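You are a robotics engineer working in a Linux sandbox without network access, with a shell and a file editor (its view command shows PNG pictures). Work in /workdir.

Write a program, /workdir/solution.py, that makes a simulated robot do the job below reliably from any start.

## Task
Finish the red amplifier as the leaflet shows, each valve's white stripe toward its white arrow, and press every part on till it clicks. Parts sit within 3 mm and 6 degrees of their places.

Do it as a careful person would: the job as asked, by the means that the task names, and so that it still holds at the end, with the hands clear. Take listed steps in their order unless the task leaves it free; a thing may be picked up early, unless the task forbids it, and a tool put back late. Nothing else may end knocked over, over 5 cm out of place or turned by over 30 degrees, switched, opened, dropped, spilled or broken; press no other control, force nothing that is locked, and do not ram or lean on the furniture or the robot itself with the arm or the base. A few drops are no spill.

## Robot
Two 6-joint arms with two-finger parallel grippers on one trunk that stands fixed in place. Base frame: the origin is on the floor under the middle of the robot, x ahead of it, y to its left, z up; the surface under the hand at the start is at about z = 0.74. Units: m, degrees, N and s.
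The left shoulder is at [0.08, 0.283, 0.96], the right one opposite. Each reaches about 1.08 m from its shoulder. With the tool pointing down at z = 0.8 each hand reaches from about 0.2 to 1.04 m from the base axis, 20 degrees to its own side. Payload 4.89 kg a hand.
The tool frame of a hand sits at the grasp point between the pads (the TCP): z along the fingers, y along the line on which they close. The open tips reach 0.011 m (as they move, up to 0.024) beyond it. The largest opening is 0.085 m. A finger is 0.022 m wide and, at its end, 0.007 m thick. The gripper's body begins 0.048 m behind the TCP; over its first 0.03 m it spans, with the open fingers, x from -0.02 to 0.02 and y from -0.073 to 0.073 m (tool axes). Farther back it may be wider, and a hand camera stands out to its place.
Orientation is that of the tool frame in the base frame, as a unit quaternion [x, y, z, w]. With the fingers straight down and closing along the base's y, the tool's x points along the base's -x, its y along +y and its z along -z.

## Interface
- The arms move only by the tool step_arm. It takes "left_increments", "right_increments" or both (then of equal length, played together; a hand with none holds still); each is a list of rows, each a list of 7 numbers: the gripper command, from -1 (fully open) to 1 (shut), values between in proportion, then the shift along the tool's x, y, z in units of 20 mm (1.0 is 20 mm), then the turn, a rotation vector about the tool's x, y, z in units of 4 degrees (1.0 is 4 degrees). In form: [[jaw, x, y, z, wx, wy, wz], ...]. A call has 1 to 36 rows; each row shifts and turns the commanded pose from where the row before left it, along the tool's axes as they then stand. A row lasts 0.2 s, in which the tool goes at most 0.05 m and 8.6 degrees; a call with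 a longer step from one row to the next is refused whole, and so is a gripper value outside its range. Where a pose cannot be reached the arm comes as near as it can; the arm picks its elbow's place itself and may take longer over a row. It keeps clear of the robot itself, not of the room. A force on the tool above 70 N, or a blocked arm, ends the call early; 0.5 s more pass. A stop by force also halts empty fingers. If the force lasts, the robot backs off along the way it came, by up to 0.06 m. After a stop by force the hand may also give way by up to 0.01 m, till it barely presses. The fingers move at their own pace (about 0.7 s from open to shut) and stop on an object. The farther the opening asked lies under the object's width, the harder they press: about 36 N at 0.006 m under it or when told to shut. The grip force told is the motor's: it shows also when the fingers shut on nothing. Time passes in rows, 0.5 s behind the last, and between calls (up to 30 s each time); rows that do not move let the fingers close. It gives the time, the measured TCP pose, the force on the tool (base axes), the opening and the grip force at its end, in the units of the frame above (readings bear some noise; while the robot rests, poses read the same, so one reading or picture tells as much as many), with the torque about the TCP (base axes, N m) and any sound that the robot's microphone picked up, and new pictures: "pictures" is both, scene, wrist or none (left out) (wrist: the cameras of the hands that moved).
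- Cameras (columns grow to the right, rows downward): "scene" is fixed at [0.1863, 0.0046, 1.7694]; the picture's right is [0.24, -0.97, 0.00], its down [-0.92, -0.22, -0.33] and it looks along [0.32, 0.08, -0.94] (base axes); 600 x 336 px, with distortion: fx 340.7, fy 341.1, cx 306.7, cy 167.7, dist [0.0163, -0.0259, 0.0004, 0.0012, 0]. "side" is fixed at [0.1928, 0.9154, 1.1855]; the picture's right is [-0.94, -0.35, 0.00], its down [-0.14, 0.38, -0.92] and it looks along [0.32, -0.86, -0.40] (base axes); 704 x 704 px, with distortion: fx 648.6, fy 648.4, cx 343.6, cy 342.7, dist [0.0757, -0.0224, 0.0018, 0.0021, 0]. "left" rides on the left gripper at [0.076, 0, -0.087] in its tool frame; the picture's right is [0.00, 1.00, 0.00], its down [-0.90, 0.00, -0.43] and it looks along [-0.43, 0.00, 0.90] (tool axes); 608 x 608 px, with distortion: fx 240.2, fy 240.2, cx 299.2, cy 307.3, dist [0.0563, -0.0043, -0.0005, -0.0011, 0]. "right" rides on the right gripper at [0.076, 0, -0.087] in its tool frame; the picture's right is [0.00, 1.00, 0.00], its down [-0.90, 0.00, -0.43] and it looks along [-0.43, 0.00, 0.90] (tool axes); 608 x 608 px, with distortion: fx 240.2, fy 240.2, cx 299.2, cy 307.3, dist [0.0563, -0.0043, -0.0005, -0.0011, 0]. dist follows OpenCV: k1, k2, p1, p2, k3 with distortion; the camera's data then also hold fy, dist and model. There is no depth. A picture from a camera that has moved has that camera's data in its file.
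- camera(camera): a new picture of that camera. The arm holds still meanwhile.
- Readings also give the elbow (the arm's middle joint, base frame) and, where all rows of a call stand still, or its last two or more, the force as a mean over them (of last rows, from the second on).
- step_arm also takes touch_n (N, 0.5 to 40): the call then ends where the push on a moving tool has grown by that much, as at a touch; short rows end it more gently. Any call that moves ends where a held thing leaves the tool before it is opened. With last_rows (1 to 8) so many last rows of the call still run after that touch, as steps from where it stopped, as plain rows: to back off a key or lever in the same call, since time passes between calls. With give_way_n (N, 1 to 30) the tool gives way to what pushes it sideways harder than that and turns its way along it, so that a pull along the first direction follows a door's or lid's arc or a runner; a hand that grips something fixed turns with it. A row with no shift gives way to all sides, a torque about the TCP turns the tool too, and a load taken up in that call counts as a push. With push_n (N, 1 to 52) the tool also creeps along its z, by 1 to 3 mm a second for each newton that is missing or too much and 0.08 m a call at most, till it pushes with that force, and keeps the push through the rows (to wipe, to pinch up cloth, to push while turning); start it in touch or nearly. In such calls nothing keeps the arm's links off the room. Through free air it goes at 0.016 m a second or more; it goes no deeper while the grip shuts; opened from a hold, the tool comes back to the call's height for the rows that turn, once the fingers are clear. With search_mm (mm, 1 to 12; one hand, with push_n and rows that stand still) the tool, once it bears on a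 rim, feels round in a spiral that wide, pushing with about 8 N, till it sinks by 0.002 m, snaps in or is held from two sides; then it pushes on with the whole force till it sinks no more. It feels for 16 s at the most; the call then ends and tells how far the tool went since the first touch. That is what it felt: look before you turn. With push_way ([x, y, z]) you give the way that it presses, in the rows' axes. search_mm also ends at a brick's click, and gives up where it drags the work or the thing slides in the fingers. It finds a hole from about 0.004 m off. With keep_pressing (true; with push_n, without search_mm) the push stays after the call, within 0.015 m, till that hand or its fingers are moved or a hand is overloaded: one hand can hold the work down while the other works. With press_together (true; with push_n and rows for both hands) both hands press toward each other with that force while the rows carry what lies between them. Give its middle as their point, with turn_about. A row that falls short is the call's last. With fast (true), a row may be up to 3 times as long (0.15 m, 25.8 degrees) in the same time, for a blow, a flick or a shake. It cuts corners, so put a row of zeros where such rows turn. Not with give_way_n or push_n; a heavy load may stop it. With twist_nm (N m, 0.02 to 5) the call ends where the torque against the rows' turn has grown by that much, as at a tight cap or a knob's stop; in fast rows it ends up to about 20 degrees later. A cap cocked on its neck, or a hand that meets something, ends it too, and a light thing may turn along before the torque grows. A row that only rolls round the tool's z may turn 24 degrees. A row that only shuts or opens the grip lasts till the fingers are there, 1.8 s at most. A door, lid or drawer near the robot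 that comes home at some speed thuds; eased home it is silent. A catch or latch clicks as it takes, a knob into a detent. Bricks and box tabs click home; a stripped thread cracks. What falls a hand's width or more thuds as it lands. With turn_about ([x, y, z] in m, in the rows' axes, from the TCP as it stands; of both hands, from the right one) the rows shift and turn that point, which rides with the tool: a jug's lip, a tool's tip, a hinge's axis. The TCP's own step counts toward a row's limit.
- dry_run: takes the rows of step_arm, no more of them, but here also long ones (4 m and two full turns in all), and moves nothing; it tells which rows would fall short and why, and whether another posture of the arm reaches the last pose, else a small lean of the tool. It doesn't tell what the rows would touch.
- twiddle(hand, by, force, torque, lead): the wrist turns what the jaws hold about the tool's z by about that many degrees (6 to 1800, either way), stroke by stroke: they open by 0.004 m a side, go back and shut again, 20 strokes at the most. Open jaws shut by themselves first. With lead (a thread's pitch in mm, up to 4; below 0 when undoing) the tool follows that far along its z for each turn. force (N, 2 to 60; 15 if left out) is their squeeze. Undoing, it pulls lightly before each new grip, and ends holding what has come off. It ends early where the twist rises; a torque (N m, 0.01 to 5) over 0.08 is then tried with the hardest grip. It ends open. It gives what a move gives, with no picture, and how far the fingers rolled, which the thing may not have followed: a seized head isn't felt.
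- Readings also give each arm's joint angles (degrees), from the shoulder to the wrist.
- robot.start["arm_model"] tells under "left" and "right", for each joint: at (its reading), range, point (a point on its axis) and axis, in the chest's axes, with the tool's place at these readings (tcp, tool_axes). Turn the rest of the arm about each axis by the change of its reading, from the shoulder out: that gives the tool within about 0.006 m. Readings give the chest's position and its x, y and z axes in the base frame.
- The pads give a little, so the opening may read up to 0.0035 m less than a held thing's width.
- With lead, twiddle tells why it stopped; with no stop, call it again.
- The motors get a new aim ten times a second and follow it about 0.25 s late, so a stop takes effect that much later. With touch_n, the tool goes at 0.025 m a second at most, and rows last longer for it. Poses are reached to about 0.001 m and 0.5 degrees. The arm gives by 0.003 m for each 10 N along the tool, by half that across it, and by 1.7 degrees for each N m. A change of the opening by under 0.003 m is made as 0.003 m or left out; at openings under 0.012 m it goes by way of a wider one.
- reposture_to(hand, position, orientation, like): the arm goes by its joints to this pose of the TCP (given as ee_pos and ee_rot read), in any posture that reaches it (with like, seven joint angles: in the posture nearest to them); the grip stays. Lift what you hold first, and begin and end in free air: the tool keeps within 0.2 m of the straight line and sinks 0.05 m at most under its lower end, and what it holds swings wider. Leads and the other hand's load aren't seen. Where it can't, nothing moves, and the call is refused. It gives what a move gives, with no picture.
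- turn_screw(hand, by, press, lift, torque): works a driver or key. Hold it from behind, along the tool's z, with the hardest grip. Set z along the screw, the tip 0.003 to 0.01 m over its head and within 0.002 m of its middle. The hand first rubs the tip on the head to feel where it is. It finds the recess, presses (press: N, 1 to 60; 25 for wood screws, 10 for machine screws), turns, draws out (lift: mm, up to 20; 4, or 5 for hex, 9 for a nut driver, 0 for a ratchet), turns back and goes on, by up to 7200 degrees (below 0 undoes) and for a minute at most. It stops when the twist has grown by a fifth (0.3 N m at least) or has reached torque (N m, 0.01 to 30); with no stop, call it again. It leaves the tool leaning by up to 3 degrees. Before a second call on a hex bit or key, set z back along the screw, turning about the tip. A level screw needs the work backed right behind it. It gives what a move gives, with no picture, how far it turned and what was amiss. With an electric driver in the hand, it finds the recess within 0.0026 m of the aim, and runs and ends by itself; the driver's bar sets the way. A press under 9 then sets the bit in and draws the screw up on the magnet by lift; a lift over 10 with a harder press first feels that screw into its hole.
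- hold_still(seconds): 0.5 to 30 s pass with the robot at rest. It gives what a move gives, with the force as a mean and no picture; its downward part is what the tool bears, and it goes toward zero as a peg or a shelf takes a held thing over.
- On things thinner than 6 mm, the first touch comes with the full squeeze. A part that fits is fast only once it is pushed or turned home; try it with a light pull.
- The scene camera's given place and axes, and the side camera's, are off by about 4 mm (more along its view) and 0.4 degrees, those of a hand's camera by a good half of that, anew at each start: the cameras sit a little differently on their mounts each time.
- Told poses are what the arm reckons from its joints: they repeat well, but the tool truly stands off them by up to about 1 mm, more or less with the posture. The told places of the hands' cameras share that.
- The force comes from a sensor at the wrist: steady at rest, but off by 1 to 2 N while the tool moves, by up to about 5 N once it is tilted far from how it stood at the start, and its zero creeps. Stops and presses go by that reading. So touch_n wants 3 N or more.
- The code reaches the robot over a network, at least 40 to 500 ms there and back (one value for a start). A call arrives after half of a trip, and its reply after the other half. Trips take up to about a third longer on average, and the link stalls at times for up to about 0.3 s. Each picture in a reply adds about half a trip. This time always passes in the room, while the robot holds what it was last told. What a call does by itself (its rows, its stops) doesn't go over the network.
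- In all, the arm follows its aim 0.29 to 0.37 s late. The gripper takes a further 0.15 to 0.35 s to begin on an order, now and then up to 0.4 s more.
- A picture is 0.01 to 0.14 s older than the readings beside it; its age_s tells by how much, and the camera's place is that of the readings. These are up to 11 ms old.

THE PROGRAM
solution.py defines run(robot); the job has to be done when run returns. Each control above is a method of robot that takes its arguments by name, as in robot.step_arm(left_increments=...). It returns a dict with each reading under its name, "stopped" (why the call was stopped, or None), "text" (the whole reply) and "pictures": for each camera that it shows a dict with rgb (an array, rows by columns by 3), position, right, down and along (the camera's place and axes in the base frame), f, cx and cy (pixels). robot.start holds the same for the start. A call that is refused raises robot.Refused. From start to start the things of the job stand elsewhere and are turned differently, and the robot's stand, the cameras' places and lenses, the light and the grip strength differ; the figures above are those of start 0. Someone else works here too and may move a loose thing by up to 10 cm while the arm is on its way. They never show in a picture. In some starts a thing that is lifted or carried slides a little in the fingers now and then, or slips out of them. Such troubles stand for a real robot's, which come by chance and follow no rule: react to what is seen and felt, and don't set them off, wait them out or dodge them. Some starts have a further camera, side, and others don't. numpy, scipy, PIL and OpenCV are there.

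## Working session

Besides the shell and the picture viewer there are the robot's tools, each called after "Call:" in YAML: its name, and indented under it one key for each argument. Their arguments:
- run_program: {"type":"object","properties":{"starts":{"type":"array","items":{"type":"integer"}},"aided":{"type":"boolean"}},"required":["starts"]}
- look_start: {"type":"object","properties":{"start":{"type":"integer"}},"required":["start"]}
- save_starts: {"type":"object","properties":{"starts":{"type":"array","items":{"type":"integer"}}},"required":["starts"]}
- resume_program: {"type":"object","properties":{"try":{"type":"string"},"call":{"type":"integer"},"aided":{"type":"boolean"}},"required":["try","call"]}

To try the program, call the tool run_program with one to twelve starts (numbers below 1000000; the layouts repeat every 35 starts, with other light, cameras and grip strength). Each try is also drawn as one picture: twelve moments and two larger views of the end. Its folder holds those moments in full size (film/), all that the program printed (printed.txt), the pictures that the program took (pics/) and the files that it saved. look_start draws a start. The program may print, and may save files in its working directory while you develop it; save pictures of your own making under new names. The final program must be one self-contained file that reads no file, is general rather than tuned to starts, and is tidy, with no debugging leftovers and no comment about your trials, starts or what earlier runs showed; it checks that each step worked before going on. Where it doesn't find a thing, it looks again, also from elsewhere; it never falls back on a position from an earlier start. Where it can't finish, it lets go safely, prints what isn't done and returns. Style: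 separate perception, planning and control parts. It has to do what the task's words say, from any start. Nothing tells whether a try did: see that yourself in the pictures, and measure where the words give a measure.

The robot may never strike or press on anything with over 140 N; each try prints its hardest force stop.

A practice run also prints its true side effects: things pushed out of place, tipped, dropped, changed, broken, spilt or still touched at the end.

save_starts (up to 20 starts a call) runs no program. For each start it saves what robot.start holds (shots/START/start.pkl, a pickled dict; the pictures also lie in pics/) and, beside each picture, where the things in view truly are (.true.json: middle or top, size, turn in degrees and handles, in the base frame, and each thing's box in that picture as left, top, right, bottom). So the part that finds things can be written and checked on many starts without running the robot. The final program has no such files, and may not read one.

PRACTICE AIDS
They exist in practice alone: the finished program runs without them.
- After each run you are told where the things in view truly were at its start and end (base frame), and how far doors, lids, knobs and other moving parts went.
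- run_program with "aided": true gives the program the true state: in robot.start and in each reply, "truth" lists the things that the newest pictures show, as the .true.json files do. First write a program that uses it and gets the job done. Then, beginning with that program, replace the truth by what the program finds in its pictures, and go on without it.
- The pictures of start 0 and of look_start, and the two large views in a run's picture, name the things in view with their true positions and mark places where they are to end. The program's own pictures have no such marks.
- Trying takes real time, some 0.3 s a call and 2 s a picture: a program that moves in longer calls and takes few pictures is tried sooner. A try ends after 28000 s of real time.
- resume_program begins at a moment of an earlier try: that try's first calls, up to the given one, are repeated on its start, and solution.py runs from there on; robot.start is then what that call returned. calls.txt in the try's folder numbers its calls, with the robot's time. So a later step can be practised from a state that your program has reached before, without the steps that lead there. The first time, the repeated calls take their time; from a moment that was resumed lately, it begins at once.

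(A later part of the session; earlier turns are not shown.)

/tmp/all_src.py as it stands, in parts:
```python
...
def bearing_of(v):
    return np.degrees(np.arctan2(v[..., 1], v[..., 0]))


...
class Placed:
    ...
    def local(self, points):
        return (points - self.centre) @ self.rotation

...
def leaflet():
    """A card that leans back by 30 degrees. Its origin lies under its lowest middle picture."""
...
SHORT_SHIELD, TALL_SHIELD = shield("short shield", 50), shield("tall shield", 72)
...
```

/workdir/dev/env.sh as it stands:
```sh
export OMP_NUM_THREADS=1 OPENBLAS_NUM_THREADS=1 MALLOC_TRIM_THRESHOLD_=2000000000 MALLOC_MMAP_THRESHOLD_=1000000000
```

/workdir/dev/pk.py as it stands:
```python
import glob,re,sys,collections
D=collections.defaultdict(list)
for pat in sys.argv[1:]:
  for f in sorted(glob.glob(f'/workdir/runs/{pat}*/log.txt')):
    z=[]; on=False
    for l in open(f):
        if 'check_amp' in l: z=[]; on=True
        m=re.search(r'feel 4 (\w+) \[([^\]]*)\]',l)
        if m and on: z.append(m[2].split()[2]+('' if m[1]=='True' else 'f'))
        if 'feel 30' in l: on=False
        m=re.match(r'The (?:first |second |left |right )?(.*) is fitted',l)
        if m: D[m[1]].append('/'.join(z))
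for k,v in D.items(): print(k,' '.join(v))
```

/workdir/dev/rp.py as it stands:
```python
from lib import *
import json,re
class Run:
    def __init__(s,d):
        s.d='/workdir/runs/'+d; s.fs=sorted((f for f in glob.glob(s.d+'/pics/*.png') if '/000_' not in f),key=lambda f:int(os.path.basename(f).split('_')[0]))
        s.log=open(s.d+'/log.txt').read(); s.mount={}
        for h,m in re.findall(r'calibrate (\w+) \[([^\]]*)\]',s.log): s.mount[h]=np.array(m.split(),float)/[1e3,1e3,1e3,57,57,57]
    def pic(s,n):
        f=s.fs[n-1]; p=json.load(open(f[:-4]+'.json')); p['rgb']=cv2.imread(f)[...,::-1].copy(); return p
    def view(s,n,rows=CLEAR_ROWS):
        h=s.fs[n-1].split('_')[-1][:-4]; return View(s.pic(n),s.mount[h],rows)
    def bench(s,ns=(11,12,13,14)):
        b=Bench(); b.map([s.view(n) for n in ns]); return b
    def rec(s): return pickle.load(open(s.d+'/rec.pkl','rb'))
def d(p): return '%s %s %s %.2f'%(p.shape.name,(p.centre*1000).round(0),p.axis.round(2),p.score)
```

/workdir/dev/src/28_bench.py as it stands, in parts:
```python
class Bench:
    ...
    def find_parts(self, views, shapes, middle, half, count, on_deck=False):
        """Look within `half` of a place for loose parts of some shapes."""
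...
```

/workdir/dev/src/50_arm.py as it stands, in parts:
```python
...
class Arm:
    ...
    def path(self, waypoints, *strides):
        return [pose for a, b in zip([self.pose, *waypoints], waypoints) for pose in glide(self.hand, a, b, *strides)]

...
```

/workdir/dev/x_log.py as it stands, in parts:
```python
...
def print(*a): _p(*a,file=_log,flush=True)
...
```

Call:
run_program:
  starts: [26,31,32,34,11,17]
  aided: true

```text
start 26: the program ran to its end; ended at 1565 s after 861 calls; force stops 0; side effects: none; picture: runs/028_start26/film.png
truly, at the start (base frame, m): headphone amplifier middle [0.465, -0.011, 0.784], turned -98.0 degrees; short valve middle [0.53, 0.159, 0.75], turned -106.0 degrees; tall valve middle [0.379, 0.287, 0.75], turned -177.0 degrees; tall valve middle [0.462, 0.24, 0.782], turned -89.0 degrees; short valve shield middle [0.255, 0.398, 0.756], turned 114.0 degrees; tall valve shield middle [0.271, 0.139, 0.765], turned -136.0 degrees; tall valve shield middle [0.443, 0.291, 0.765], turned 143.0 degrees; volume knob middle [0.465, -0.18, 0.754], turned 163.0 degrees; tone knob middle [0.408, -0.166, 0.752], turned 1.0 degrees; jack adapter middle [0.475, -0.255, 0.779], turned -90.0 degrees; amplifier leaflet middle [0.732, -0.055, 0.873], turned -98.0 degrees; recorder case middle [0.485, 0.56, 0.749], turned -90.0 degrees; recorder foot joint middle [0.33, 0.48, 0.762], turned -90.0 degrees; knob board middle [0.405, -0.255, 0.761], turned -90.0 degrees; valve board middle [0.393, 0.204, 0.747], turned -89.0 degrees; recorder head joint middle [0.33, 0.597, 0.763], turned -90.0 degrees
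truly, at the end (base frame, m): headphone amplifier middle [0.465, -0.011, 0.784], turned -98.0 degrees; short valve middle [0.472, -0.012, 0.801], turned -102.0 degrees; tall valve middle [0.464, -0.076, 0.812], turned -97.0 degrees; tall valve middle [0.481, 0.051, 0.812], turned -99.0 degrees; short valve shield middle [0.472, -0.012, 0.808], turned 81.0 degrees; tall valve shield middle [0.481, 0.051, 0.819], turned 68.0 degrees; tall valve shield middle [0.464, -0.076, 0.819], turned -83.0 degrees; volume knob middle [0.423, 0.059, 0.794], turned 69.0 degrees; tone knob middle [0.415, -0.005, 0.794], turned -22.0 degrees; jack adapter middle [0.406, -0.068, 0.782], turned -24.0 degrees; recorder foot joint middle [0.33, 0.48, 0.762], turned -90.0 degrees; recorder head joint middle [0.33, 0.597, 0.763], turned -90.0 degrees; recorder case middle [0.485, 0.56, 0.749], turned -90.0 degrees; recorder middle joint middle [0.267, 0.555, 0.76], turned -90.0 degrees; recorder rest middle [0.3, 0.555, 0.746], turned -90.0 degrees; knob board middle [0.405, -0.255, 0.761], turned -90.0 degrees

start 31: the program ran to its end; ended at 1687 s after 844 calls; force stops 0; side effects: none; picture: runs/028_start31/film.png
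truly, at the start (base frame, m): headphone amplifier middle [0.449, 0.035, 0.784], turned 168.0 degrees; short valve middle [0.37, 0.196, 0.751], turned -138.0 degrees; tall valve middle [0.379, 0.273, 0.75], turned -103.0 degrees; tall valve middle [0.497, 0.169, 0.75], turned 172.0 degrees; short valve shield middle [0.589, 0.306, 0.77], turned 107.0 degrees; tall valve shield middle [0.44, 0.271, 0.77], turned 135.0 degrees; tall valve shield middle [0.647, 0.208, 0.756], turned -42.0 degrees; volume knob middle [0.602, -0.161, 0.759], turned 64.0 degrees; tone knob middle [0.469, -0.123, 0.752], turned 174.0 degrees; jack adapter middle [0.575, -0.205, 0.779], turned -90.0 degrees; knob board middle [0.505, -0.205, 0.761], turned -90.0 degrees; valve board middle [0.505, 0.255, 0.747], turned -90.0 degrees; amplifier leaflet middle [0.794, 0.096, 0.873], turned -91.0 degrees; recorder foot joint middle [0.43, 0.53, 0.762], turned -90.0 degrees; recorder case middle [0.585, 0.61, 0.749], turned -90.0 degrees; recorder head joint middle [0.43, 0.647, 0.763], turned -90.0 degrees
truly, at the end (base frame, m): headphone amplifier middle [0.449, 0.035, 0.784], turned 168.0 degrees; short valve middle [0.448, 0.028, 0.801], turned 170.0 degrees; tall valve middle [0.385, 0.041, 0.812], turned 169.0 degrees; tall valve middle [0.51, 0.014, 0.812], turned 168.0 degrees; short valve shield middle [0.448, 0.028, 0.808], turned -161.0 degrees; tall valve shield middle [0.51, 0.014, 0.819], turned -26.0 degrees; tall valve shield middle [0.385, 0.041, 0.819], turned -10.0 degrees; volume knob middle [0.522, 0.071, 0.794], turned 138.0 degrees; tone knob middle [0.46, 0.085, 0.794], turned -175.0 degrees; jack adapter middle [0.397, 0.098, 0.782], turned -2.0 degrees; recorder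 foot joint middle [0.43, 0.53, 0.762], turned -90.0 degrees; recorder middle joint middle [0.367, 0.605, 0.76], turned -90.0 degrees; recorder head joint middle [0.43, 0.647, 0.763], turned -90.0 degrees; recorder rest middle [0.4, 0.605, 0.746], turned -90.0 degrees; recorder case middle [0.585, 0.61, 0.749], turned -90.0 degrees; valve board middle [0.505, 0.255, 0.747], turned -90.0 degrees

start 32: the program ran to its end; ended at 3470 s after 1566 calls; force stops 0; side effects: none; picture: runs/028_start32/film.png
truly, at the start (base frame, m): headphone amplifier middle [0.521, -0.034, 0.784], turned 176.0 degrees; short valve middle [0.577, 0.238, 0.75], turned 17.0 degrees; tall valve middle [0.579, 0.169, 0.75], turned -108.0 degrees; tall valve middle [0.373, 0.114, 0.75], turned -11.0 degrees; short valve shield middle [0.439, 0.078, 0.756], turned -92.0 degrees; tall valve shield middle [0.423, 0.299, 0.756], turned 98.0 degrees; tall valve shield middle [0.377, 0.196, 0.77], turned 69.0 degrees; volume knob middle [0.358, -0.302, 0.757], turned 133.0 degrees; tone knob middle [0.455, -0.319, 0.759], turned 34.0 degrees; jack adapter middle [0.537, -0.305, 0.779], turned -101.0 degrees; knob board middle [0.468, -0.292, 0.761], turned -101.0 degrees; valve board middle [0.455, 0.205, 0.747], turned -90.0 degrees; amplifier leaflet middle [0.792, 0.001, 0.873], turned -99.0 degrees; recorder foot joint middle [0.38, 0.48, 0.762], turned -90.0 degrees
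truly, at the end (base frame, m): headphone amplifier middle [0.521, -0.034, 0.784], turned 176.0 degrees; short valve middle [0.52, -0.041, 0.801], turned 176.0 degrees; tall valve middle [0.584, -0.046, 0.812], turned 177.0 degrees; tall valve middle [0.457, -0.037, 0.812], turned 178.0 degrees; short valve shield middle [0.52, -0.041, 0.808], turned -34.0 degrees; tall valve shield middle [0.584, -0.046, 0.819], turned -124.0 degrees; tall valve shield middle [0.894, 0.241, 0.756], turned 171.0 degrees; volume knob middle [0.358, -0.302, 0.757], turned 133.0 degrees; tone knob middle [0.455, -0.319, 0.759], turned 34.0 degrees; jack adapter middle [0.537, -0.305, 0.779], turned -101.0 degrees; recorder foot joint middle [0.38, 0.48, 0.762], turned -90.0 degrees; recorder head joint middle [0.38, 0.597, 0.763], turned -90.0 degrees; recorder middle joint middle [0.317, 0.555, 0.76], turned -90.0 degrees; recorder rest middle [0.35, 0.555, 0.746], turned -90.0 degrees; recorder case middle [0.535, 0.56, 0.749], turned -90.0 degrees; knob board middle [0.468, -0.292, 0.761], turned -101.0 degrees

start 34: the program ran to its end; ended at 1400 s after 753 calls; force stops 0; side effects: none; picture: runs/028_start34/film.png
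truly, at the start (base frame, m): headphone amplifier middle [0.398, -0.07, 0.784], turned -86.0 degrees; short valve middle [0.515, 0.071, 0.75], turned -9.0 degrees; tall valve middle [0.415, 0.068, 0.75], turned -92.0 degrees; tall valve middle [0.288, 0.239, 0.75], turned 5.0 degrees; short valve shield middle [0.408, 0.168, 0.77], turned -82.0 degrees; tall valve shield middle [0.326, 0.152, 0.77], turned 116.0 degrees; tall valve shield middle [0.511, 0.345, 0.756], turned 90.0 degrees; volume knob middle [0.409, -0.347, 0.759], turned -166.0 degrees; tone knob middle [0.497, -0.233, 0.749], turned -72.0 degrees; jack adapter middle [0.45, -0.299, 0.779], turned -96.0 degrees; amplifier leaflet middle [0.712, -0.149, 0.873], turned -102.0 degrees; knob board middle [0.381, -0.291, 0.761], turned -96.0 degrees; valve board middle [0.405, 0.155, 0.747], turned -90.0 degrees; recorder foot joint middle [0.33, 0.43, 0.762], turned -90.0 degrees; recorder case middle [0.485, 0.51, 0.749], turned -90.0 degrees
truly, at the end (base frame, m): headphone amplifier middle [0.398, -0.07, 0.784], turned -86.0 degrees; short valve middle [0.405, -0.069, 0.801], turned -88.0 degrees; tall valve middle [0.409, -0.133, 0.812], turned -89.0 degrees; tall valve middle [0.4, -0.005, 0.812], turned -88.0 degrees; short valve shield middle [0.405, -0.069, 0.808], turned 124.0 degrees; tall valve shield middle [0.4, -0.005, 0.819], turned 124.0 degrees; tall valve shield middle [0.409, -0.133, 0.819], turned -162.0 degrees; volume knob middle [0.342, -0.01, 0.794], turned -175.0 degrees; tone knob middle [0.347, -0.073, 0.794], turned -12.0 degrees; jack adapter middle [0.352, -0.137, 0.782], turned 161.0 degrees; recorder foot joint middle [0.33, 0.43, 0.762], turned -90.0 degrees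; recorder head joint middle [0.33, 0.547, 0.763], turned -90.0 degrees; recorder case middle [0.485, 0.51, 0.749], turned -90.0 degrees; recorder middle joint middle [0.267, 0.505, 0.76], turned -90.0 degrees; recorder rest middle [0.3, 0.505, 0.746], turned -90.0 degrees; knob board middle [0.38, -0.291, 0.761], turned -96.0 degrees

start 11: the program ran to its end; ended at 1367 s after 727 calls; force stops 0; side effects: none; picture: runs/028_start11/film.png
truly, at the start (base frame, m): headphone amplifier middle [0.386, -0.083, 0.784], turned -107.0 degrees; short valve middle [0.409, 0.182, 0.771], turned -90.0 degrees; tall valve middle [0.339, 0.182, 0.782], turned -90.0 degrees; tall valve middle [0.295, 0.071, 0.75], turned -151.0 degrees; short valve shield middle [0.39, 0.108, 0.77], turned 61.0 degrees; tall valve shield middle [0.477, 0.191, 0.77], turned -32.0 degrees; tall valve shield middle [0.479, 0.115, 0.79], turned -90.0 degrees; volume knob middle [0.303, -0.356, 0.759], turned -125.0 degrees; tone knob middle [0.322, -0.267, 0.759], turned 100.0 degrees; jack adapter middle [0.432, -0.3, 0.779], turned -91.0 degrees; amplifier leaflet middle [0.63, 0.021, 0.873], turned -90.0 degrees; knob board middle [0.362, -0.299, 0.761], turned -91.0 degrees; valve board middle [0.409, 0.147, 0.747], turned -90.0 degrees
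truly, at the end (base frame, m): headphone amplifier middle [0.386, -0.083, 0.784], turned -107.0 degrees; short valve middle [0.393, -0.085, 0.801], turned -105.0 degrees; tall valve middle [0.412, -0.024, 0.812], turned -106.0 degrees; tall valve middle [0.374, -0.146, 0.812], turned -107.0 degrees; short valve shield middle [0.393, -0.085, 0.808], turned -179.0 degrees; tall valve shield middle [0.412, -0.024, 0.819], turned 148.0 degrees; tall valve shield middle [0.374, -0.146, 0.819], turned 162.0 degrees; volume knob middle [0.356, -0.007, 0.794], turned 134.0 degrees; tone knob middle [0.338, -0.068, 0.794], turned 148.0 degrees; jack adapter middle [0.319, -0.129, 0.782], turned -97.0 degrees; recorder foot joint middle [0.33, 0.43, 0.762], turned -90.0 degrees; recorder head joint middle [0.33, 0.547, 0.763], turned -90.0 degrees; recorder case middle [0.485, 0.51, 0.749], turned -90.0 degrees; recorder middle joint middle [0.267, 0.505, 0.76], turned -90.0 degrees; recorder rest middle [0.3, 0.505, 0.746], turned -90.0 degrees; knob board middle [0.362, -0.299, 0.761], turned -91.0 degrees

start 17: the program ran to its end; ended at 2465 s after 3841 calls; force stops 0; side effects: none; picture: runs/028_start17/film.png
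truly, at the start (base frame, m): headphone amplifier middle [0.495, -0.082, 0.784], turned -129.0 degrees; short valve middle [0.62, 0.224, 0.75], turned 0.0 degrees; tall valve middle [0.475, 0.183, 0.782], turned -92.0 degrees; tall valve middle [0.667, 0.108, 0.75], turned -108.0 degrees; short valve shield middle [0.554, 0.144, 0.77], turned 5.0 degrees; tall valve shield middle [0.391, 0.098, 0.756], turned -172.0 degrees; tall valve shield middle [0.464, 0.343, 0.756], turned 98.0 degrees; volume knob middle [0.39, -0.362, 0.756], turned -48.0 degrees; tone knob middle [0.525, -0.302, 0.759], turned -131.0 degrees; jack adapter middle [0.564, -0.298, 0.779], turned -86.0 degrees; knob board middle [0.494, -0.303, 0.761], turned -86.0 degrees; valve board middle [0.543, 0.146, 0.747], turned -92.0 degrees; recorder foot joint middle [0.429, 0.43, 0.762], turned -90.0 degrees; amplifier leaflet middle [0.846, -0.127, 0.873], turned -86.0 degrees; recorder case middle [0.585, 0.51, 0.749], turned -90.0 degrees
truly, at the end (base frame, m): headphone amplifier middle [0.495, -0.082, 0.784], turned -129.0 degrees; short valve middle [0.5, -0.087, 0.801], turned -122.0 degrees; tall valve middle [0.54, -0.037, 0.812], turned -126.0 degrees; tall valve middle [0.46, -0.137, 0.812], turned -130.0 degrees; short valve shield middle [0.5, -0.087, 0.808], turned 173.0 degrees; tall valve shield middle [0.54, -0.037, 0.819], turned 4.0 degrees; tall valve shield middle [0.46, -0.137, 0.819], turned 109.0 degrees; volume knob middle [0.39, -0.362, 0.756], turned -48.0 degrees; tone knob middle [0.525, -0.302, 0.759], turned -131.0 degrees; jack adapter middle [0.564, -0.298, 0.779], turned -86.0 degrees; recorder foot joint middle [0.429, 0.43, 0.762], turned -90.0 degrees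; recorder head joint middle [0.429, 0.547, 0.763], turned -90.0 degrees; recorder middle joint middle [0.367, 0.505, 0.76], turned -90.0 degrees; recorder rest middle [0.4, 0.505, 0.746], turned -90.0 degrees; recorder case middle [0.585, 0.51, 0.749], turned -90.0 degrees; knob board middle [0.494, -0.303, 0.761], turned -86.0 degrees
```

```bash
cd /workdir/dev; python sl.py 028_start26 028_start31 028_start34 028_start11; python sl.py 028_start32 | head -90
```

```text
== 028_start26
 seek [1.4 -2. -4.1] [-1. 1. 1.] and): it sank and bears again, or is held from two sides; the commanded pos
Setback: the left hand missed the tall shield.
 [224-228 p43 t440] recover 
 [228-243 p47 t455] map_table 1.34 1.22 1.14 1.33 err [-0.6 -0.8] 0.5
 [267-279 p54 t523] pick left grasp w71 o85 m10.5 LOOSE axis [0. -0. -1.] width 70.8
 [279-284 p54 t538] put_down tall valve [560. 325.2 750.3] [0.86 0.51 -0. ] 0.30
 [355-356 p67 t663] check_amplifier True 0.49 err [-0. 0.2] 0.5
 feel 36 True [0.5 0.2 17.7] [-1. -0. 2.]
 [446-452 p80 t824] press_home True
 ! call 532 None stopped in row 7 (right hand): the force on the tool changed by as much as was asked; the commanded pose now lies on the row's lin
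 ! call 539 None stopped in row 16 (right hand): the force on the tool changed by as much as was asked; the commanded pose now lies on the row's li
 feel 36 True [0.3 0.6 17.6] [-1. 1. 3.]
 [534-540 p93 t982] press_home False
 [540-545 p93 t992] is_fast False [-0.9 0.5 0.7]
 [519-545 p93 t992] fit False left tall shield
 [641-654 p112 t1184] search volume knob 0 volume knob 0.49 | tone knob 0.47 | jack adapter 0.45
 [663-673 p115 t1229] pick right grasp w34 o50 m10.2 LOOSE axis [0.08 -0.17 -0.98] width 33.6
 [673-679 p115 t1250] put_down volume knob [575.4 -349.3 749.3] [-0. 0. 1.] 0.30
 holes 0.13 0.25
 seek [0.3 -0.6 -14.5] [-0. 1. 1.] and): it sank and bears again, or is held from two sides; the commanded pos
 [857-860 p145 t1565] recover 
SEATED 9 0,0,1 yaw-4 | 0,0,1 yaw-1 | 1,1,1 yaw+1 | 0,0,0 | 0,0,-0 | 1,1,-0 | 1,-0,0 | 1,1,0 | 1,1,0
END real 1392 cpu 287 sim 1565 calls 861 pics 146
== 028_start31
 [155-167 p34 t345] pick left grasp w71 o85 m10.5 LOOSE axis [-0. -0. -1.] width 70.9
 [167-173 p34 t361] put_down tall valve [500.8 415.6 750.8] [0.01 -1. -0. ] 0.30
 [245-246 p47 t505] check_amplifier True 0.42 err [0.9 -0.4] 0.2
 [265-277 p50 t564] pick left grasp w71 o85 m10.2 LOOSE axis [-0. 0. -1.] width 70.9
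 [277-283 p50 t582] put_down tall valve [484.7 414.7 750.5] [0.49 0.87 -0. ] 0.30
 [665-666 p116 t1352] check_amplifier False 0.74 err [1. -0.1] 0.3
 [667-675 p118 t1365] follow_amplifier err [-0.8 -0.1] -0.1
 [682-683 p120 t1382] check_amplifier True 0.43 err [0.6 -0.4] 0.2
 [701-712 p123 t1444] pick right grasp w24 o40 m13.0 LOOSE axis [-0. 0. -1.] width 23.0
 [712-718 p123 t1459] put_down tone knob [694.4 -244.4 751.8] [-0.01 1. 0. ] 0.30
 [840-843 p143 t1686] recover 
SEATED 9 -0,0,1 yaw+2 | -0,1,1 yaw+0 | -0,0,1 yaw+1 | -0,0,0 | -0,1,-0 | -0,0,-0 | 0,1,0 | -0,-0,0 | -0,0,0
END real 1452 cpu 312 sim 1686 calls 844 pics 144
== 028_start34
 seek [0.4 -1.4 -3.5] [0. -0. 1.] and): it sank and bears again, or is held from two sides; the commanded pos
 disc -0.9 -> 0.6
 [202-215 p42 t407] inspect right tall valve [0.6 0. 28.4] [0.04 0. -1. ] 10.14 x162 err [0. 0.9 2.7] tilt 44 yaw 11.0
 [242-254 p47 t488] pick left grasp w71 o85 m11.2 LOOSE axis [-0. -0. -1.] width 70.9
 [254-259 p47 t504] put_down tall valve [589.9 190.6 750.6] [-0.49 -0.87 0. ] 0.30
 [393-406 p71 t761] inspect right short shield [-0.6 0. 28.5] [0.01 0. -1. ] 0.09 x90 err [-0.1 3.8 -2.5] tilt 45 yaw -10.0
 seek [0.2 -2.1 -9.3] [-1. 1. 2.] and): it sank and bears again, or is held from two sides; the commanded pos
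 seek [-0.4 0. -16.3] [1. -0. 1.] and): it sank and bears again, or is held from two sides; the commanded pos
 [749-752 p128 t1400] recover 
SEATED 9 -1,0,1 yaw-2 | -1,-0,1 yaw-2 | -0,-0,1 yaw-3 | -1,0,0 | -1,-0,-0 | -0,-0,-0 | 0,-1,0 | -1,-0,0 | -0,0,0
END real 1174 cpu 235 sim 1400 calls 753 pics 129
== 028_start11
 disc -2.5 -> -0.5
 [184-196 p39 t377] pick left grasp w21 o37 m11.6 LOOSE axis [-0. -0. -1.] width 20.6
 [196-201 p39 t394] put_down tall valve [305.8 295.3 750.6] [0.87 -0.49 0. ] 0.30
 feel 36 True [1.1 -0.4 18.1] [-1. -0. 3.]
 [364-370 p65 t693] press_home True
 [409-409 p72 t766] hand_over None None
 [409-417 p72 t793] put_down tall shield [425.8 309.8 756.6] [0.51 -0.86 0. ] 0.30
 seek [0. -2.9 -8.5] [-0. -1. 3.] and): it sank and bears again, or is held from two sides; the commanded pos
 [618-619 p108 t1178] check_amplifier True 0.49 err [0.7 0.3] 0.1
 [723-726 p123 t1366] recover 
SEATED 9 -0,0,1 yaw+2 | -0,1,1 yaw+1 | -0,-0,1 yaw+0 | -0,0,0 | -0,1,-0 | -0,-0,-0 | 0,0,0 | -0,1,0 | -0,0,0
END real 1155 cpu 244 sim 1366 calls 727 pics 124
== 028_start32
 [90-95 p21 t213] put_down tall valve [636.2 324.7 751.1] [-1. -0.01 -0. ] 0.30
Setback: the left hand missed the short valve.
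 [117-121 p24 t276] recover 
 [121-136 p28 t294] map_table 1.55 1.15 1.23 1.56 err [0.5 -0.6] 0.3
 [326-337 p61 t712] pick left grasp w71 o85 m10.6 LOOSE axis [-0. -0. -1.] width 70.7
 [337-343 p61 t729] put_down tall valve [500.7 369.9 750.3] [0.01 -1. 0. ] 0.30
 [435-447 p77 t945] pick left grasp w50 o66 m12.3 LOOSE axis [-0. -0. -1.] width 49.9
 [447-453 p77 t961] put_down short shield [500.5 369.6 759.4] [-1. -0.01 -0. ] 0.30
 ! call 477 thud stopped in row 15 (left hand): the held thing left the tool; the commanded pose is now the measured one
Setback: the short shield slipped out of the left hand.
 [477-479 p80 t1023] recover 
 [479-495 p84 t1044] map_table 1.40 1.16 1.12 1.52 err [1. -0.6] 0.5
 [495-509 p88 t1070] search short shield 0 short shield 0.65 | tall shield 0.60 | tall shield 0.48
 [629-629 p108 t1327] hand_over None None
 [629-637 p108 t1354] put_down tall shield [635.5 324.8 755.8] [1. 0.01 0. ] 0.30
 ! call 659 None stopped in row 2 (left hand): the held thing left the tool; the commanded pose is now the measured one
Setback: the tall shield slipped out of the left hand.
 [659-662 p111 t1408] recover 
 [662-677 p115 t1428] map_table 1.36 1.14 1.26 1.56 err [0.9 -0.6] 0.4
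 [677-691 p119 t1452] search tall shield 0 tall shield 0.45
 [771-785 p136 t1654] search tall shield 0 
 [785-797 p140 t1670] search tall shield 1 tone knob 0.66 | jack adapter 0.52 | volume knob 0.48 | tall shield 0.19
 ! call 803 None stopped in row 6 (left hand): the force on the tool changed by as much as was asked; the commanded pose now lies on the row's line
Setback: the left arm was stopped on its way: stopped in row 6 (left hand): the force on the tool changed by as much as was asked; the commanded pose now lies on the row'
 [803-806 p141 t1703] recover 
 [806-821 p145 t1720] map_table 1.29 1.14 1.30 1.54 err [0.3 -0.3] 0.3
 [821-835 p149 t1740] search tall shield 0 tall shield 0.08
 [835-845 p152 t1764] look_closely left NOT tall shield [248. 221.2 764.9] [-0. -1. -0.04] 0.08 err [-336. 267.2 -54.1] tilt 0 yaw -124.0
 [845-854 p155 t1783] look_closely left NOT tall shield [244.5 112.5 756.6] [0.08 -0.98 0.17] 0.07 err [-339.5 158.5 -62.4] tilt 0 yaw -124.0
 [854-863 p158 t1812] look_closely left NOT tall shield [244.3 293.3 755.1] [0. -1. 0.01] 0.06 err [-339.7 339.3 -63.9] tilt 0 yaw -124.0
 [863-876 p162 t1834] search tall shield 1 tone knob 0.65 | jack adapter 0.50 | volume knob 0.49 | tall shield 0.21
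 ! call 882 None stopped in row 6 (left hand): the force on the tool changed by as much as was asked; the commanded pose now lies on the row's line
Setback: the left arm was stopped on its way: stopped in row 6 (left hand): the force on the tool changed by as much as was asked; the commanded pose now lies on the row'
 [882-885 p163 t1884] recover 
 [885-899 p167 t1901] map_table 1.30 1.14 1.28 1.54 err [0.8 -0.5] 0.3
 [899-913 p171 t1924] search tall shield 0 tall shield 0.04
 [913-923 p174 t1952] look_closely left NOT tall shield [245.2 219.3 755.9] [0.03 -1. -0.03] 0.04 err [-338.8 265.3 -63.1] tilt 0 yaw -124.0
 [923-932 p177 t1971] look_closely left NOT tall shield [244.2 109.9 753. ] [0.07 -1. 0.07] 0.03 err [-339.8 155.9 -66. ] tilt 0 yaw -124.0
 [932-941 p180 t2000] look_closely left NOT tall shield [244.4 291.3 757.6] [0.01 -1. -0.01] 0.03 err [-339.6 337.3 -61.4] tilt 0 yaw -124.0
 [941-954 p184 t2021] search tall shield 1 tone knob 0.67 | jack adapter 0.52 | volume knob 0.46 | tall shield 0.20
 ! call 960 None stopped in row 7 (left hand): the force on the tool changed by as much as was asked; the commanded pose now lies on the row's line
Setback: the left arm was stopped on its way: stopped in row 7 (left hand): the force on the tool changed by as much as was asked; the commanded pose now lies on the row'
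 [960-963 p185 t2069] recover 
 [963-977 p189 t2084] map_table 1.31 1.13 1.29 1.52 err [1. -0.6] 0.5
 [977-991 p193 t2110] search tall shield 0 tall shield 0.07
 [991-1001 p196 t2140] look_closely left NOT tall shield [250.2 209.8 752.8] [-0.07 -0.99 -0.15] 0.07 err [-333.8 255.8 -66.2] tilt 0 yaw -124.0
 [1001-1010 p199 t2164] look_closely left NOT tall shield [242.9 293.1 750. ] [-0.02 -1. 0. ] 0.03 err [-341.1 339.1 -69. ] tilt 0 yaw -124.0
 [1010-1023 p203 t2187] search tall shield 1 tone knob 0.66 | jack adapter 0.50 | volume knob 0.43 | tall shield 0.20
 ! call 1029 None stopped in row 6 (left hand): the force on the tool changed by as much as was asked; the commanded pose now lies on the row's line
Setback: the left arm was stopped on its way: stopped in row 6 (left hand): the force on the tool changed by as much as was asked; the commanded pose now lies on the row'
 [1029-1032 p204 t2236] recover 
 [1032-1046 p208 t2253] map_table 1.29 1.16 1.19 1.53 err [1.1 -0.7] 0.4
 [1046-1060 p212 t2273] search tall shield 0 tall shield 0.03
 [1060-1070 p215 t2299] look_closely left NOT tall shield [244.5 202.8 755.1] [0.14 -0.9 0.41] 0.03 err [-339.5 248.8 -63.9] tilt 0 yaw -124.0
 [1070-1079 p218 t2320] look_closely left NOT tall shield [246.6 74.9 758.4] [0.1 -0.99 0.06] 0.02 err [-337.4 120.9 -60.6] tilt 0 yaw -124.0
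 [1079-1092 p222 t2339] search tall shield 1 tone knob 0.61 | volume knob 0.53 | jack adapter 0.50 | tall shield 0.21
 ! call 1098 None stopped in row 6 (left hand): the force on the tool changed by as much as was asked; the commanded pose now lies on the row's line
Setback: the left arm was stopped on its way: stopped in row 6 (left hand): the force on the tool changed by as much as was asked; the commanded pose now lies on the row'
 [1098-1101 p223 t2387] recover 
 [1101-1115 p227 t2405] map_table 1.32 1.15 1.19 1.54 err [0.8 -0.5] 0.5
 [1115-1129 p231 t2427] search tall shield 0 tall shield 0.03
 [1129-1138 p234 t2452] look_closely left NOT tall shield [243.1 174.6 752.3] [0. 1. -0.03] 0.03 err [-340.9 220.6 -66.7] tilt 0 yaw -124.0
 [1138-1147 p237 t2476] look_closely left NOT tall shield [246.2 268.7 753.1] [-0.07 0.99 0.15] 0.03 err [-337.8 314.7 -65.9] tilt 0 yaw -124.0
 [1147-1160 p241 t2497] search tall shield 1 tone knob 0.62 | jack adapter 0.51 | volume knob 0.43 | tall shield 0.18
 ! call 1166 None stopped in row 6 (left hand): the force on the tool changed by as much as was asked; the commanded pose now lies on the row's line
Setback: the left arm was stopped on its way: stopped in row 6 (left hand): the force on the tool changed by as much as was asked; the commanded pose now lies on the row'
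 [1166-1169 p242 t2545] recover 
 [1169-1183 p246 t2563] map_table 1.31 1.15 1.27 1.55 err [0.7 -0.5] 0.5
 [1183-1197 p250 t2587] search tall shield 0 tall shield 0.04
 [1197-1207 p253 t2618] look_closely left NOT tall shield [444.1 447.5 755.8] [-0.99 -0.08 -0.1 ] 0.04 err [-449.9 206.5 -0.2] tilt 90 yaw 171.0
 [1207-1217 p256 t2646] look_closely left NOT tall shield [245.4 174.9 757.8] [-0.02 1. -0.08] 0.03 err [-338.6 220.9 -61.2] tilt 0 yaw -124.0
 [1217-1230 p260 t2666] search tall shield 1 tone knob 0.65 | jack adapter 0.52 | volume knob 0.47 | tall shield 0.23
 ! call 1236 None stopped in row 7 (left hand): the force on the tool changed by as much as was asked; the commanded pose now lies on the row's line
Setback: the left arm was stopped on its way: stopped in row 7 (left hand): the force on the tool changed by as much as was asked; the commanded pose now lies on the row'
 [1236-1239 p261 t2715] recover 
 [1239-1253 p265 t2731] map_table 1.29 1.16 1.31 1.55 err [1. -0.6] 0.5
 [1253-1267 p269 t2756] search tall shield 0 tall shield 0.04
 [1267-1277 p272 t2786] look_closely left NOT tall shield [244. 207.9 753.2] [0.01 -1. -0.02] 0.04 err [-340. 253.9 -65.8] tilt 0 yaw -124.0
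 [1277-1286 p275 t2819] look_closely left NOT tall shield [443.9 453.5 756. ] [-1. 0. -0.03] 0.03 err [-450.1 212.5 0. ] tilt 90 yaw 171.0
 [1286-1295 p278 t2851] look_closely left NOT tall shield [245. 112.7 757. ] [0.1 -0.98 0.19] 0.02 err [-339. 158.7 -62. ] tilt 0 yaw -124.0
 [1295-1308 p282 t2871] search tall shield 1 tone knob 0.66 | jack adapter 0.50 | volume knob 0.49 | tall shield 0.20
 ! call 1314 None stopped in row 7 (left hand): the force on the tool changed by as much as was asked; the commanded pose now lies on the row's line
Setback: the left arm was stopped on its way: stopped in row 7 (left hand): the force on the tool changed by as much as was asked; the commanded pose now lies on the row'
 [1314-1317 p283 t2919] recover 
 [1317-1331 p287 t2934] map_table 1.32 1.16 1.20 1.53 err [0.4 -0.6] 0.4
 [1331-1345 p291 t2953] search tall shield 0 tall shield 0.04
 [1345-1354 p294 t2974] look_closely left NOT tall shield [245.8 174.7 757.7] [-0.04 1. -0.06] 0.04 err [-338.2 220.7 -61.3] tilt 0 yaw -124.0
 [1354-1367 p298 t2994] search tall shield 1 tone knob 0.68 | volume knob 0.55 | jack adapter 0.50 | tall shield 0.19
 ! call 1373 None stopped in row 4 (left hand): the force on the tool changed by as much as was asked; the commanded pose now lies on the row's line
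```

```bash
cd /workdir/dev; python sl.py 028_start17 | head -60; python pk.py 028
```

```text
== 028_start17
 [78-90 p21 t172] pick left grasp w49 o65 m11.0 LOOSE axis [-0. -0. -1.] width 48.8
 [90-95 p21 t185] put_down short valve [575.3 310.2 750.4] [0.86 0.5 0. ] 0.30
 feel 36 True [1.2 1. 17.8] [1. 1. 4.]
 [555-562 p95 t990] press_home True
Setback: the left arm found no clear way.
 [821-823 p102 t1098] recover 
 [823-837 p106 t1110] map_table 1.15 1.06 1.06 1.51 err [-1. 0.4] 0.5
 [837-849 p110 t1129] search volume knob 0 volume knob 0.66 | jack adapter 0.54 | tone knob 0.52
Setback: the left arm found no clear way.
 [1095-1097 p113 t1228] recover 
 [1097-1111 p117 t1242] map_table 1.15 1.05 1.03 1.49 err [-0.9 -0. ] 0.3
 [1111-1123 p121 t1261] search volume knob 0 volume knob 0.67 | jack adapter 0.53 | tone knob 0.53
Setback: the left arm found no clear way.
 [1369-1371 p124 t1349] recover 
 [1371-1385 p128 t1362] map_table 1.15 1.06 1.04 1.52 err [-0.7 0. ] 0.5
 [1385-1397 p132 t1373] search volume knob 0 volume knob 0.68 | jack adapter 0.54 | tone knob 0.53
Setback: the left arm found no clear way.
 [1643-1645 p135 t1460] recover 
 [1645-1659 p139 t1472] map_table 1.14 1.05 1.03 1.51 err [-0.9 0.1] 0.5
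 [1659-1671 p143 t1490] search volume knob 0 volume knob 0.66 | jack adapter 0.55 | tone knob 0.54
Setback: the left arm found no clear way.
 [1917-1919 p146 t1591] recover 
 [1919-1933 p150 t1604] map_table 1.17 1.09 1.04 1.52 err [-0.6 -0.1] 0.5
 [1933-1945 p154 t1619] search volume knob 0 volume knob 0.61 | jack adapter 0.55 | tone knob 0.53
Setback: the left arm found no clear way.
 [2191-2193 p157 t1718] recover 
 [2193-2207 p161 t1732] map_table 1.14 1.08 1.06 1.52 err [-1.3 -0.1] 0.5
 [2207-2219 p165 t1749] search volume knob 0 volume knob 0.66 | jack adapter 0.56 | tone knob 0.51
Setback: the left arm found no clear way.
 [2466-2468 p168 t1839] recover 
 [2468-2482 p172 t1853] map_table 1.15 1.07 1.03 1.50 err [-0.9 0.1] 0.5
 [2482-2494 p176 t1869] search volume knob 0 volume knob 0.67 | tone knob 0.55 | jack adapter 0.55
Setback: the left arm found no clear way.
 [2740-2742 p179 t1965] recover 
 [2742-2756 p183 t1978] map_table 1.16 1.06 1.04 1.50 err [-1.2 -0. ] 0.3
 [2756-2768 p187 t1995] search volume knob 0 volume knob 0.67 | jack adapter 0.55 | tone knob 0.53
Setback: the left arm found no clear way.
 [3015-3017 p190 t2095] recover 
 [3017-3031 p194 t2109] map_table 1.14 1.08 1.02 1.49 err [-0.8 -0. ] 0.5
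 [3031-3043 p198 t2127] search volume knob 0 volume knob 0.67 | jack adapter 0.53 | tone knob 0.53
Setback: the left arm found no clear way.
 [3290-3292 p201 t2212] recover 
 [3292-3306 p205 t2226] map_table 1.15 1.03 1.05 1.50 err [-1. 0.4] 0.4
 [3306-3318 p209 t2239] search volume knob 0 volume knob 0.64 | jack adapter 0.55 | tone knob 0.55
Setback: the left arm found no clear way.
 [3564-3566 p212 t2332] recover 
 [3566-3580 p216 t2346] map_table 1.16 1.07 1.04 1.51 err [-0.6 -0.1] 0.5
 [3580-3592 p220 t2364] search volume knob 0 volume knob 0.65 | jack adapter 0.55 | tone knob 0.54
Setback: the left arm found no clear way.
 [3838-3840 p223 t2465] recover 
 [3840-3840 p223 t2465] recover 
Not done: volume knob, tone knob, jack adapter.
SEATED 6 1,0,1 yaw+7 | 1,-0,1 yaw+3 | 1,0,1 yaw-1 | 1,0,0 | 1,-0,-0 | 1,0,-0 | - | - | -
END real 2640 cpu 1003 sim 2465 calls 3841 pics 224
short valve 2. 3.5 6.6 0.9 2.5 7.3
tall valve 2. 1.7 6. 4.9 2.2 0.6 2.2 0.5 2.9 1. 3.4 2.2
short shield 1.8 1.2f 0.9f 1.2f 1.7 -1.5f
tall shield 10.2 2. 1.3 4.4 1.5 1.2 0.9 1.2 0.2f 10.4 6.
volume knob 1.7 8.2 7.6 1.
tone knob 1.9 1.9 1.2 7.7
jack adapter 19. 25.7 20.2 27.2
```

```bash
cd /workdir/runs/028_start32; grep -v "^      feel\|snap" log.txt | sed -n '1,200p' | awk '/\[435-447/,/\[806-821/' | cut -c1-170; sed -n '470,480p;652,663p;797,806p' calls.txt | cut -c1-200
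```

```text
  [435-447 p77 t945] pick left grasp w50 o66 m12.3 LOOSE axis [-0. -0. -1.] width 49.9
  [447-453 p77 t961] put_down short shield [500.5 369.6 759.4] [-1.   -0.01 -0.  ] 0.30
  [453-463 p80 t981] look_closely left short shield [501.2 369.2 756. ] [-1.   -0.02  0.  ] 0.66 err [-0.8  0.2  0. ] tilt 90 yaw -89.0
  [463-475 p80 t1010] pick left grasp w32 o48 m17.7 firm axis [ 0. -0. -1.] width 31.6
      ! call 477 thud stopped in row 15 (left hand): the held thing left the tool; the commanded pose is now the measured one
Setback: the short shield slipped out of the left hand.
  [477-479 p80 t1023] recover 
  [479-495 p84 t1044] map_table 1.40 1.16 1.12 1.52 err [ 1.  -0.6] 0.5
  [495-509 p88 t1070] search short shield 0 short shield 0.65 | tall shield 0.60 | tall shield 0.48
  [509-519 p91 t1104] look_closely left short shield [495.7 122.5 765.7] [-0.08  0.89  0.45] 0.89 err [-0.3 -0.5  0.7] tilt 63 yaw 122.0
  [519-531 p91 t1134] pick left grasp w32 o48 m17.2 firm axis [-0.04  0.44 -0.9 ] width 31.3
  [531-545 p95 t1159] inspect left short shield [11.4  0.  14.3] [ 1.    0.   -0.02] 0.15 x90 err [-0.1  0.2 -0.5] tilt 44 yaw -68.0
  [545-561 p95 t1185] hand_over right short shield [-0.8 -0.3 29.9] [ 0. -0. -1.] 0.15
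  [561-574 p99 t1208] inspect right short shield [-0.8  0.  29.4] [ 0.01  0.   -1.  ] 0.31 x90 err [-0.1 -0.2 -0.5] tilt 45 yaw -169.0
  [578-579 p100 t1220] check_amplifier True 0.74 err [0.1 0. ] 0.2
  [581-582 p101 t1225] check_amplifier True 0.73 err [ 0.  -0.1] 0.2
  [574-591 p101 t1244] fit True short shield
The short shield is fitted.
  [591-603 p104 t1269] look_closely left tall shield [377.1 199.8 770. ] [ 0.95 -0.32  0.  ] 0.77 err [-0.9 -0.2  0. ] tilt 89 yaw 73.0
  [603-615 p104 t1298] pick left grasp w32 o48 m17.7 firm axis [-0. -0. -1.] width 31.3
  [615-629 p108 t1327] inspect left tall shield [13.   0.  21.6] [-1.    0.    0.01] 0.31 x90 err [0.  0.1 0. ] tilt 135 yaw 109.0
  [629-629 p108 t1327] hand_over None None
  [629-637 p108 t1354] put_down tall shield [635.5 324.8 755.8] [1.   0.01 0.  ] 0.30
  [637-647 p111 t1375] look_closely left tall shield [635.3 325.7 756. ] [1.   0.01 0.  ] 0.72 err [-0.7 -0.3  0. ] tilt 90 yaw 91.0
      ! call 659 None stopped in row 2 (left hand): the held thing left the tool; the commanded pose is now the measured one
Setback: the tall shield slipped out of the left hand.
  [659-662 p111 t1408] recover 
  [662-677 p115 t1428] map_table 1.36 1.14 1.26 1.56 err [ 0.9 -0.6] 0.4
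  [677-691 p119 t1452] search tall shield 0 tall shield 0.45
  [691-701 p122 t1480] look_closely left tall shield [422.7 298.4 756. ] [0.99 0.13 0.  ] 0.68 err [-0.3 -0.6  0. ] tilt 90 yaw 98.0
  [701-713 p122 t1508] pick left grasp w32 o48 m15.4 firm axis [ 0.04 -0.31 -0.95] width 32.5
  [713-726 p126 t1537] inspect left tall shield [-4.9  0.  15.4] [-1.  0.  0.] 0.25 x90 err [-0.1  0.2 -0.3] tilt 136 yaw 110.0
  [726-741 p126 t1568] hand_over right tall shield [ 0.4 -0.7 36. ] [-0.    0.01 -1.  ] 0.25
  [741-754 p130 t1594] inspect right tall shield [ 0.2  0.  36. ] [-0.  0. -1.] 0.44 x90 err [ 0.2 -0.1 -0.1] tilt 45 yaw -11.0
  [758-759 p131 t1610] check_amplifier True 0.73 err [ 0.2 -0.3] 0.1
  [761-762 p132 t1614] check_amplifier True 0.57 err [ 0.2 -0.2] 0.2
  [754-771 p132 t1635] fit True left tall shield
The left tall shield is fitted.
  [771-785 p136 t1654] search tall shield 0 
  [785-797 p140 t1670] search tall shield 1 tone knob 0.66 | jack adapter 0.52 | volume knob 0.48 | tall shield 0.19
      ! call 803 None stopped in row 6 (left hand): the force on the tool changed by as much as was asked; the commanded pose now lies on the row's line
Setback: the left arm was stopped on its way: stopped in row 6 (left hand): the force on the tool changed by as much as was asked; the commanded pose now lies on the row'
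  [803-806 p141 t1703] recover 
  [806-821 p145 t1720] map_table 1.29 1.14 1.30 1.54 err [ 0.3 -0.3] 0.3
470 1003.0 s step_arm
471 1004.2 s step_arm
472 1005.4 s step_arm
473 1006.5 s step_arm
474 1008.1 s step_arm
475 1009.5 s step_arm
476 1010.0 s dry_run
477 1019.2 s step_arm
478 1019.5 s dry_run
479 1023.1 s step_arm
480 1025.3 s step_arm
652 1392.2 s step_arm
653 1393.3 s step_arm
654 1395.9 s step_arm
655 1397.0 s step_arm
656 1398.2 s step_arm
657 1399.4 s step_arm
658 1400.9 s step_arm
659 1402.5 s step_arm
660 1402.9 s dry_run
661 1405.6 s step_arm
662 1407.9 s step_arm
663 1410.1 s step_arm
797 1670.7 s camera
798 1686.5 s dry_run
799 1691.0 s step_arm
800 1692.7 s step_arm
801 1693.0 s camera
802 1693.8 s dry_run
803 1696.9 s step_arm
804 1697.2 s dry_run
805 1699.9 s step_arm
806 1703.4 s step_arm
```

View /workdir/runs/028_start32/film.png

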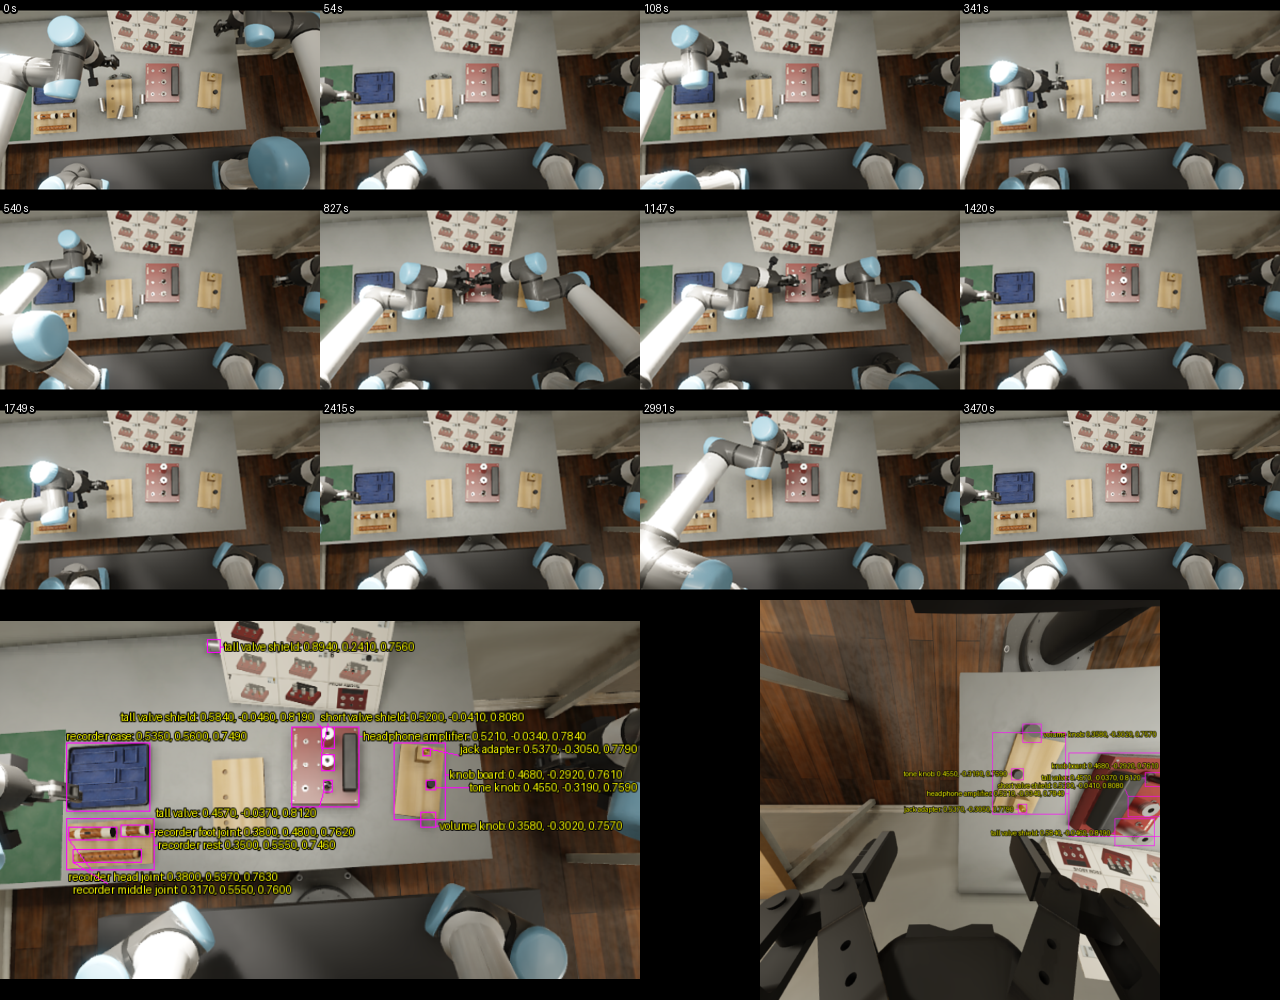

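```bash
cd /workdir/dev; . ./env.sh; cat ds.py | head -40; cat > t50.py <<'E'
from rp import *
r=Run('028_start32')
for n in (109,110,111,137,138,139,140,141): print(n,os.path.basename(r.fs[n-1]),np.round(r.pic(n)['position'],3),np.round(r.pic(n)['along'],2))
ims=[cv2.resize(r.pic(n)['rgb'][...,::-1],None,fx=.7,fy=.7) for n in (110,112,137,138,139,141)]
cv2.imwrite('/tmp/m.png',np.vstack([np.hstack(ims[:3]),np.hstack(ims[3:])]))
b=r.bench((112,113,114,115)); print(d(b.leaflet),bearing_of(b.leaflet.rotation[:,0]), b.leaflet.local(np.array([.894,.241,.756])))
vs=[r.view(n) for n in (137,138,139,140)]
b.missing=[TALL_SHIELD]
b.find_parts(vs+[r.view(112),r.view(113)],[TALL_SHIELD],b.amplifier.centre,0.55,12,True)
for p in sorted(b.candidates,key=lambda p:-p.score)[:8]: print(d(p))
E
python t50.py
```

```text
import glob,pickle,cv2,numpy as np,os
np.set_printoptions(precision=4,suppress=True,linewidth=200)
STARTS=list(range(105,140))
def folder(n): return sorted(glob.glob(f'/workdir/runs/01[4-7]_start{n}'))[-1]
def load(n):
    d=folder(n); M=pickle.load(open(d+'/meta.pkl','rb')); fs=sorted(f for f in glob.glob(d+'/pics/*.png') if not os.path.basename(f).startswith('000'))
    assert len(fs)==len(M['meta'])
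    for m,f in zip(M['meta'],fs): m['file']=f
    return M['meta']
def picture(m):
    p=dict(m['cam']); p['rgb']=cv2.imread(m['file'])[...,::-1].copy(); return p
def sel(meta,hand,prefix): return [m for m in meta if (hand is None or m['hand']==hand) and m['name'].startswith(prefix)]
def truth(meta,name,first=None):
    best=[]
    for m in ([first] if first else [])+meta:
        t=[x for x in m['truth'] if x['name']==name]
        if len(t)>len(best): best=t
    return best
def mont(ims,cols,out='/tmp/m.png'):
    ims=[cv2.cvtColor(i,cv2.COLOR_GRAY2BGR) if i.ndim==2 else i for i in ims]
    while len(ims)%cols: ims.append(ims[0]*0)
    cv2.imwrite(out,np.vstack([np.hstack(ims[i:i+cols]) for i in range(0,len(ims),cols)]))
def label(im,t,y=12): 
    im=np.ascontiguousarray(im); cv2.putText(im,str(t),(3,y),0,0.45,(0,0,0),3); cv2.putText(im,str(t),(3,y),0,0.45,(0,255,255),1); return im
109 694_left.png [0.599 0.39  0.941] [ 0.59 -0.27 -0.76]
110 697_left.png [0.711 0.326 0.941] [ 0.06 -0.   -1.  ]
111 700_left.png [0.598 0.26  0.941] [ 0.59  0.27 -0.76]
137 845_left.png [ 0.501 -0.101  1.029] [ 0.31  0.21 -0.93]
138 848_left.png [ 0.62  -0.101  1.03 ] [ 0.31  0.21 -0.93]
139 851_left.png [0.543 0.033 1.03 ] [ 0.54 -0.19 -0.82]
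140 854_left.png [0.422 0.032 1.03 ] [ 0.54 -0.18 -0.82]
141 858_left.png [0.782 0.255 0.94 ] [ 0.61  0.32 -0.72]
leaflet [716.  13. 740.] [0. 0. 1.] 1.13 -98.63604561432392 [-0.252   0.1414  0.016 ]
tall shield [851. 248. 753.] [-0.36 -0.93  0.04] 0.10
tall shield [ 589. -437.  753.] [0.99 0.12 0.06] 0.05
tall shield [ 590. -442.  750.] [0.99 0.13 0.07] 0.05
tall shield [851. 245. 759.] [0.04 1.   0.06] 0.04
tall shield [247. 175. 755.] [-0.12  0.99 -0.04] 0.03
tall shield [855. 243. 751.] [0.27 0.96 0.01] 0.03
tall shield [ 589. -436.  756.] [-0.97 -0.25 -0.02] 0.03
tall shield [ 590. -441.  753.] [-0.97 -0.24 -0.02] 0.03
```

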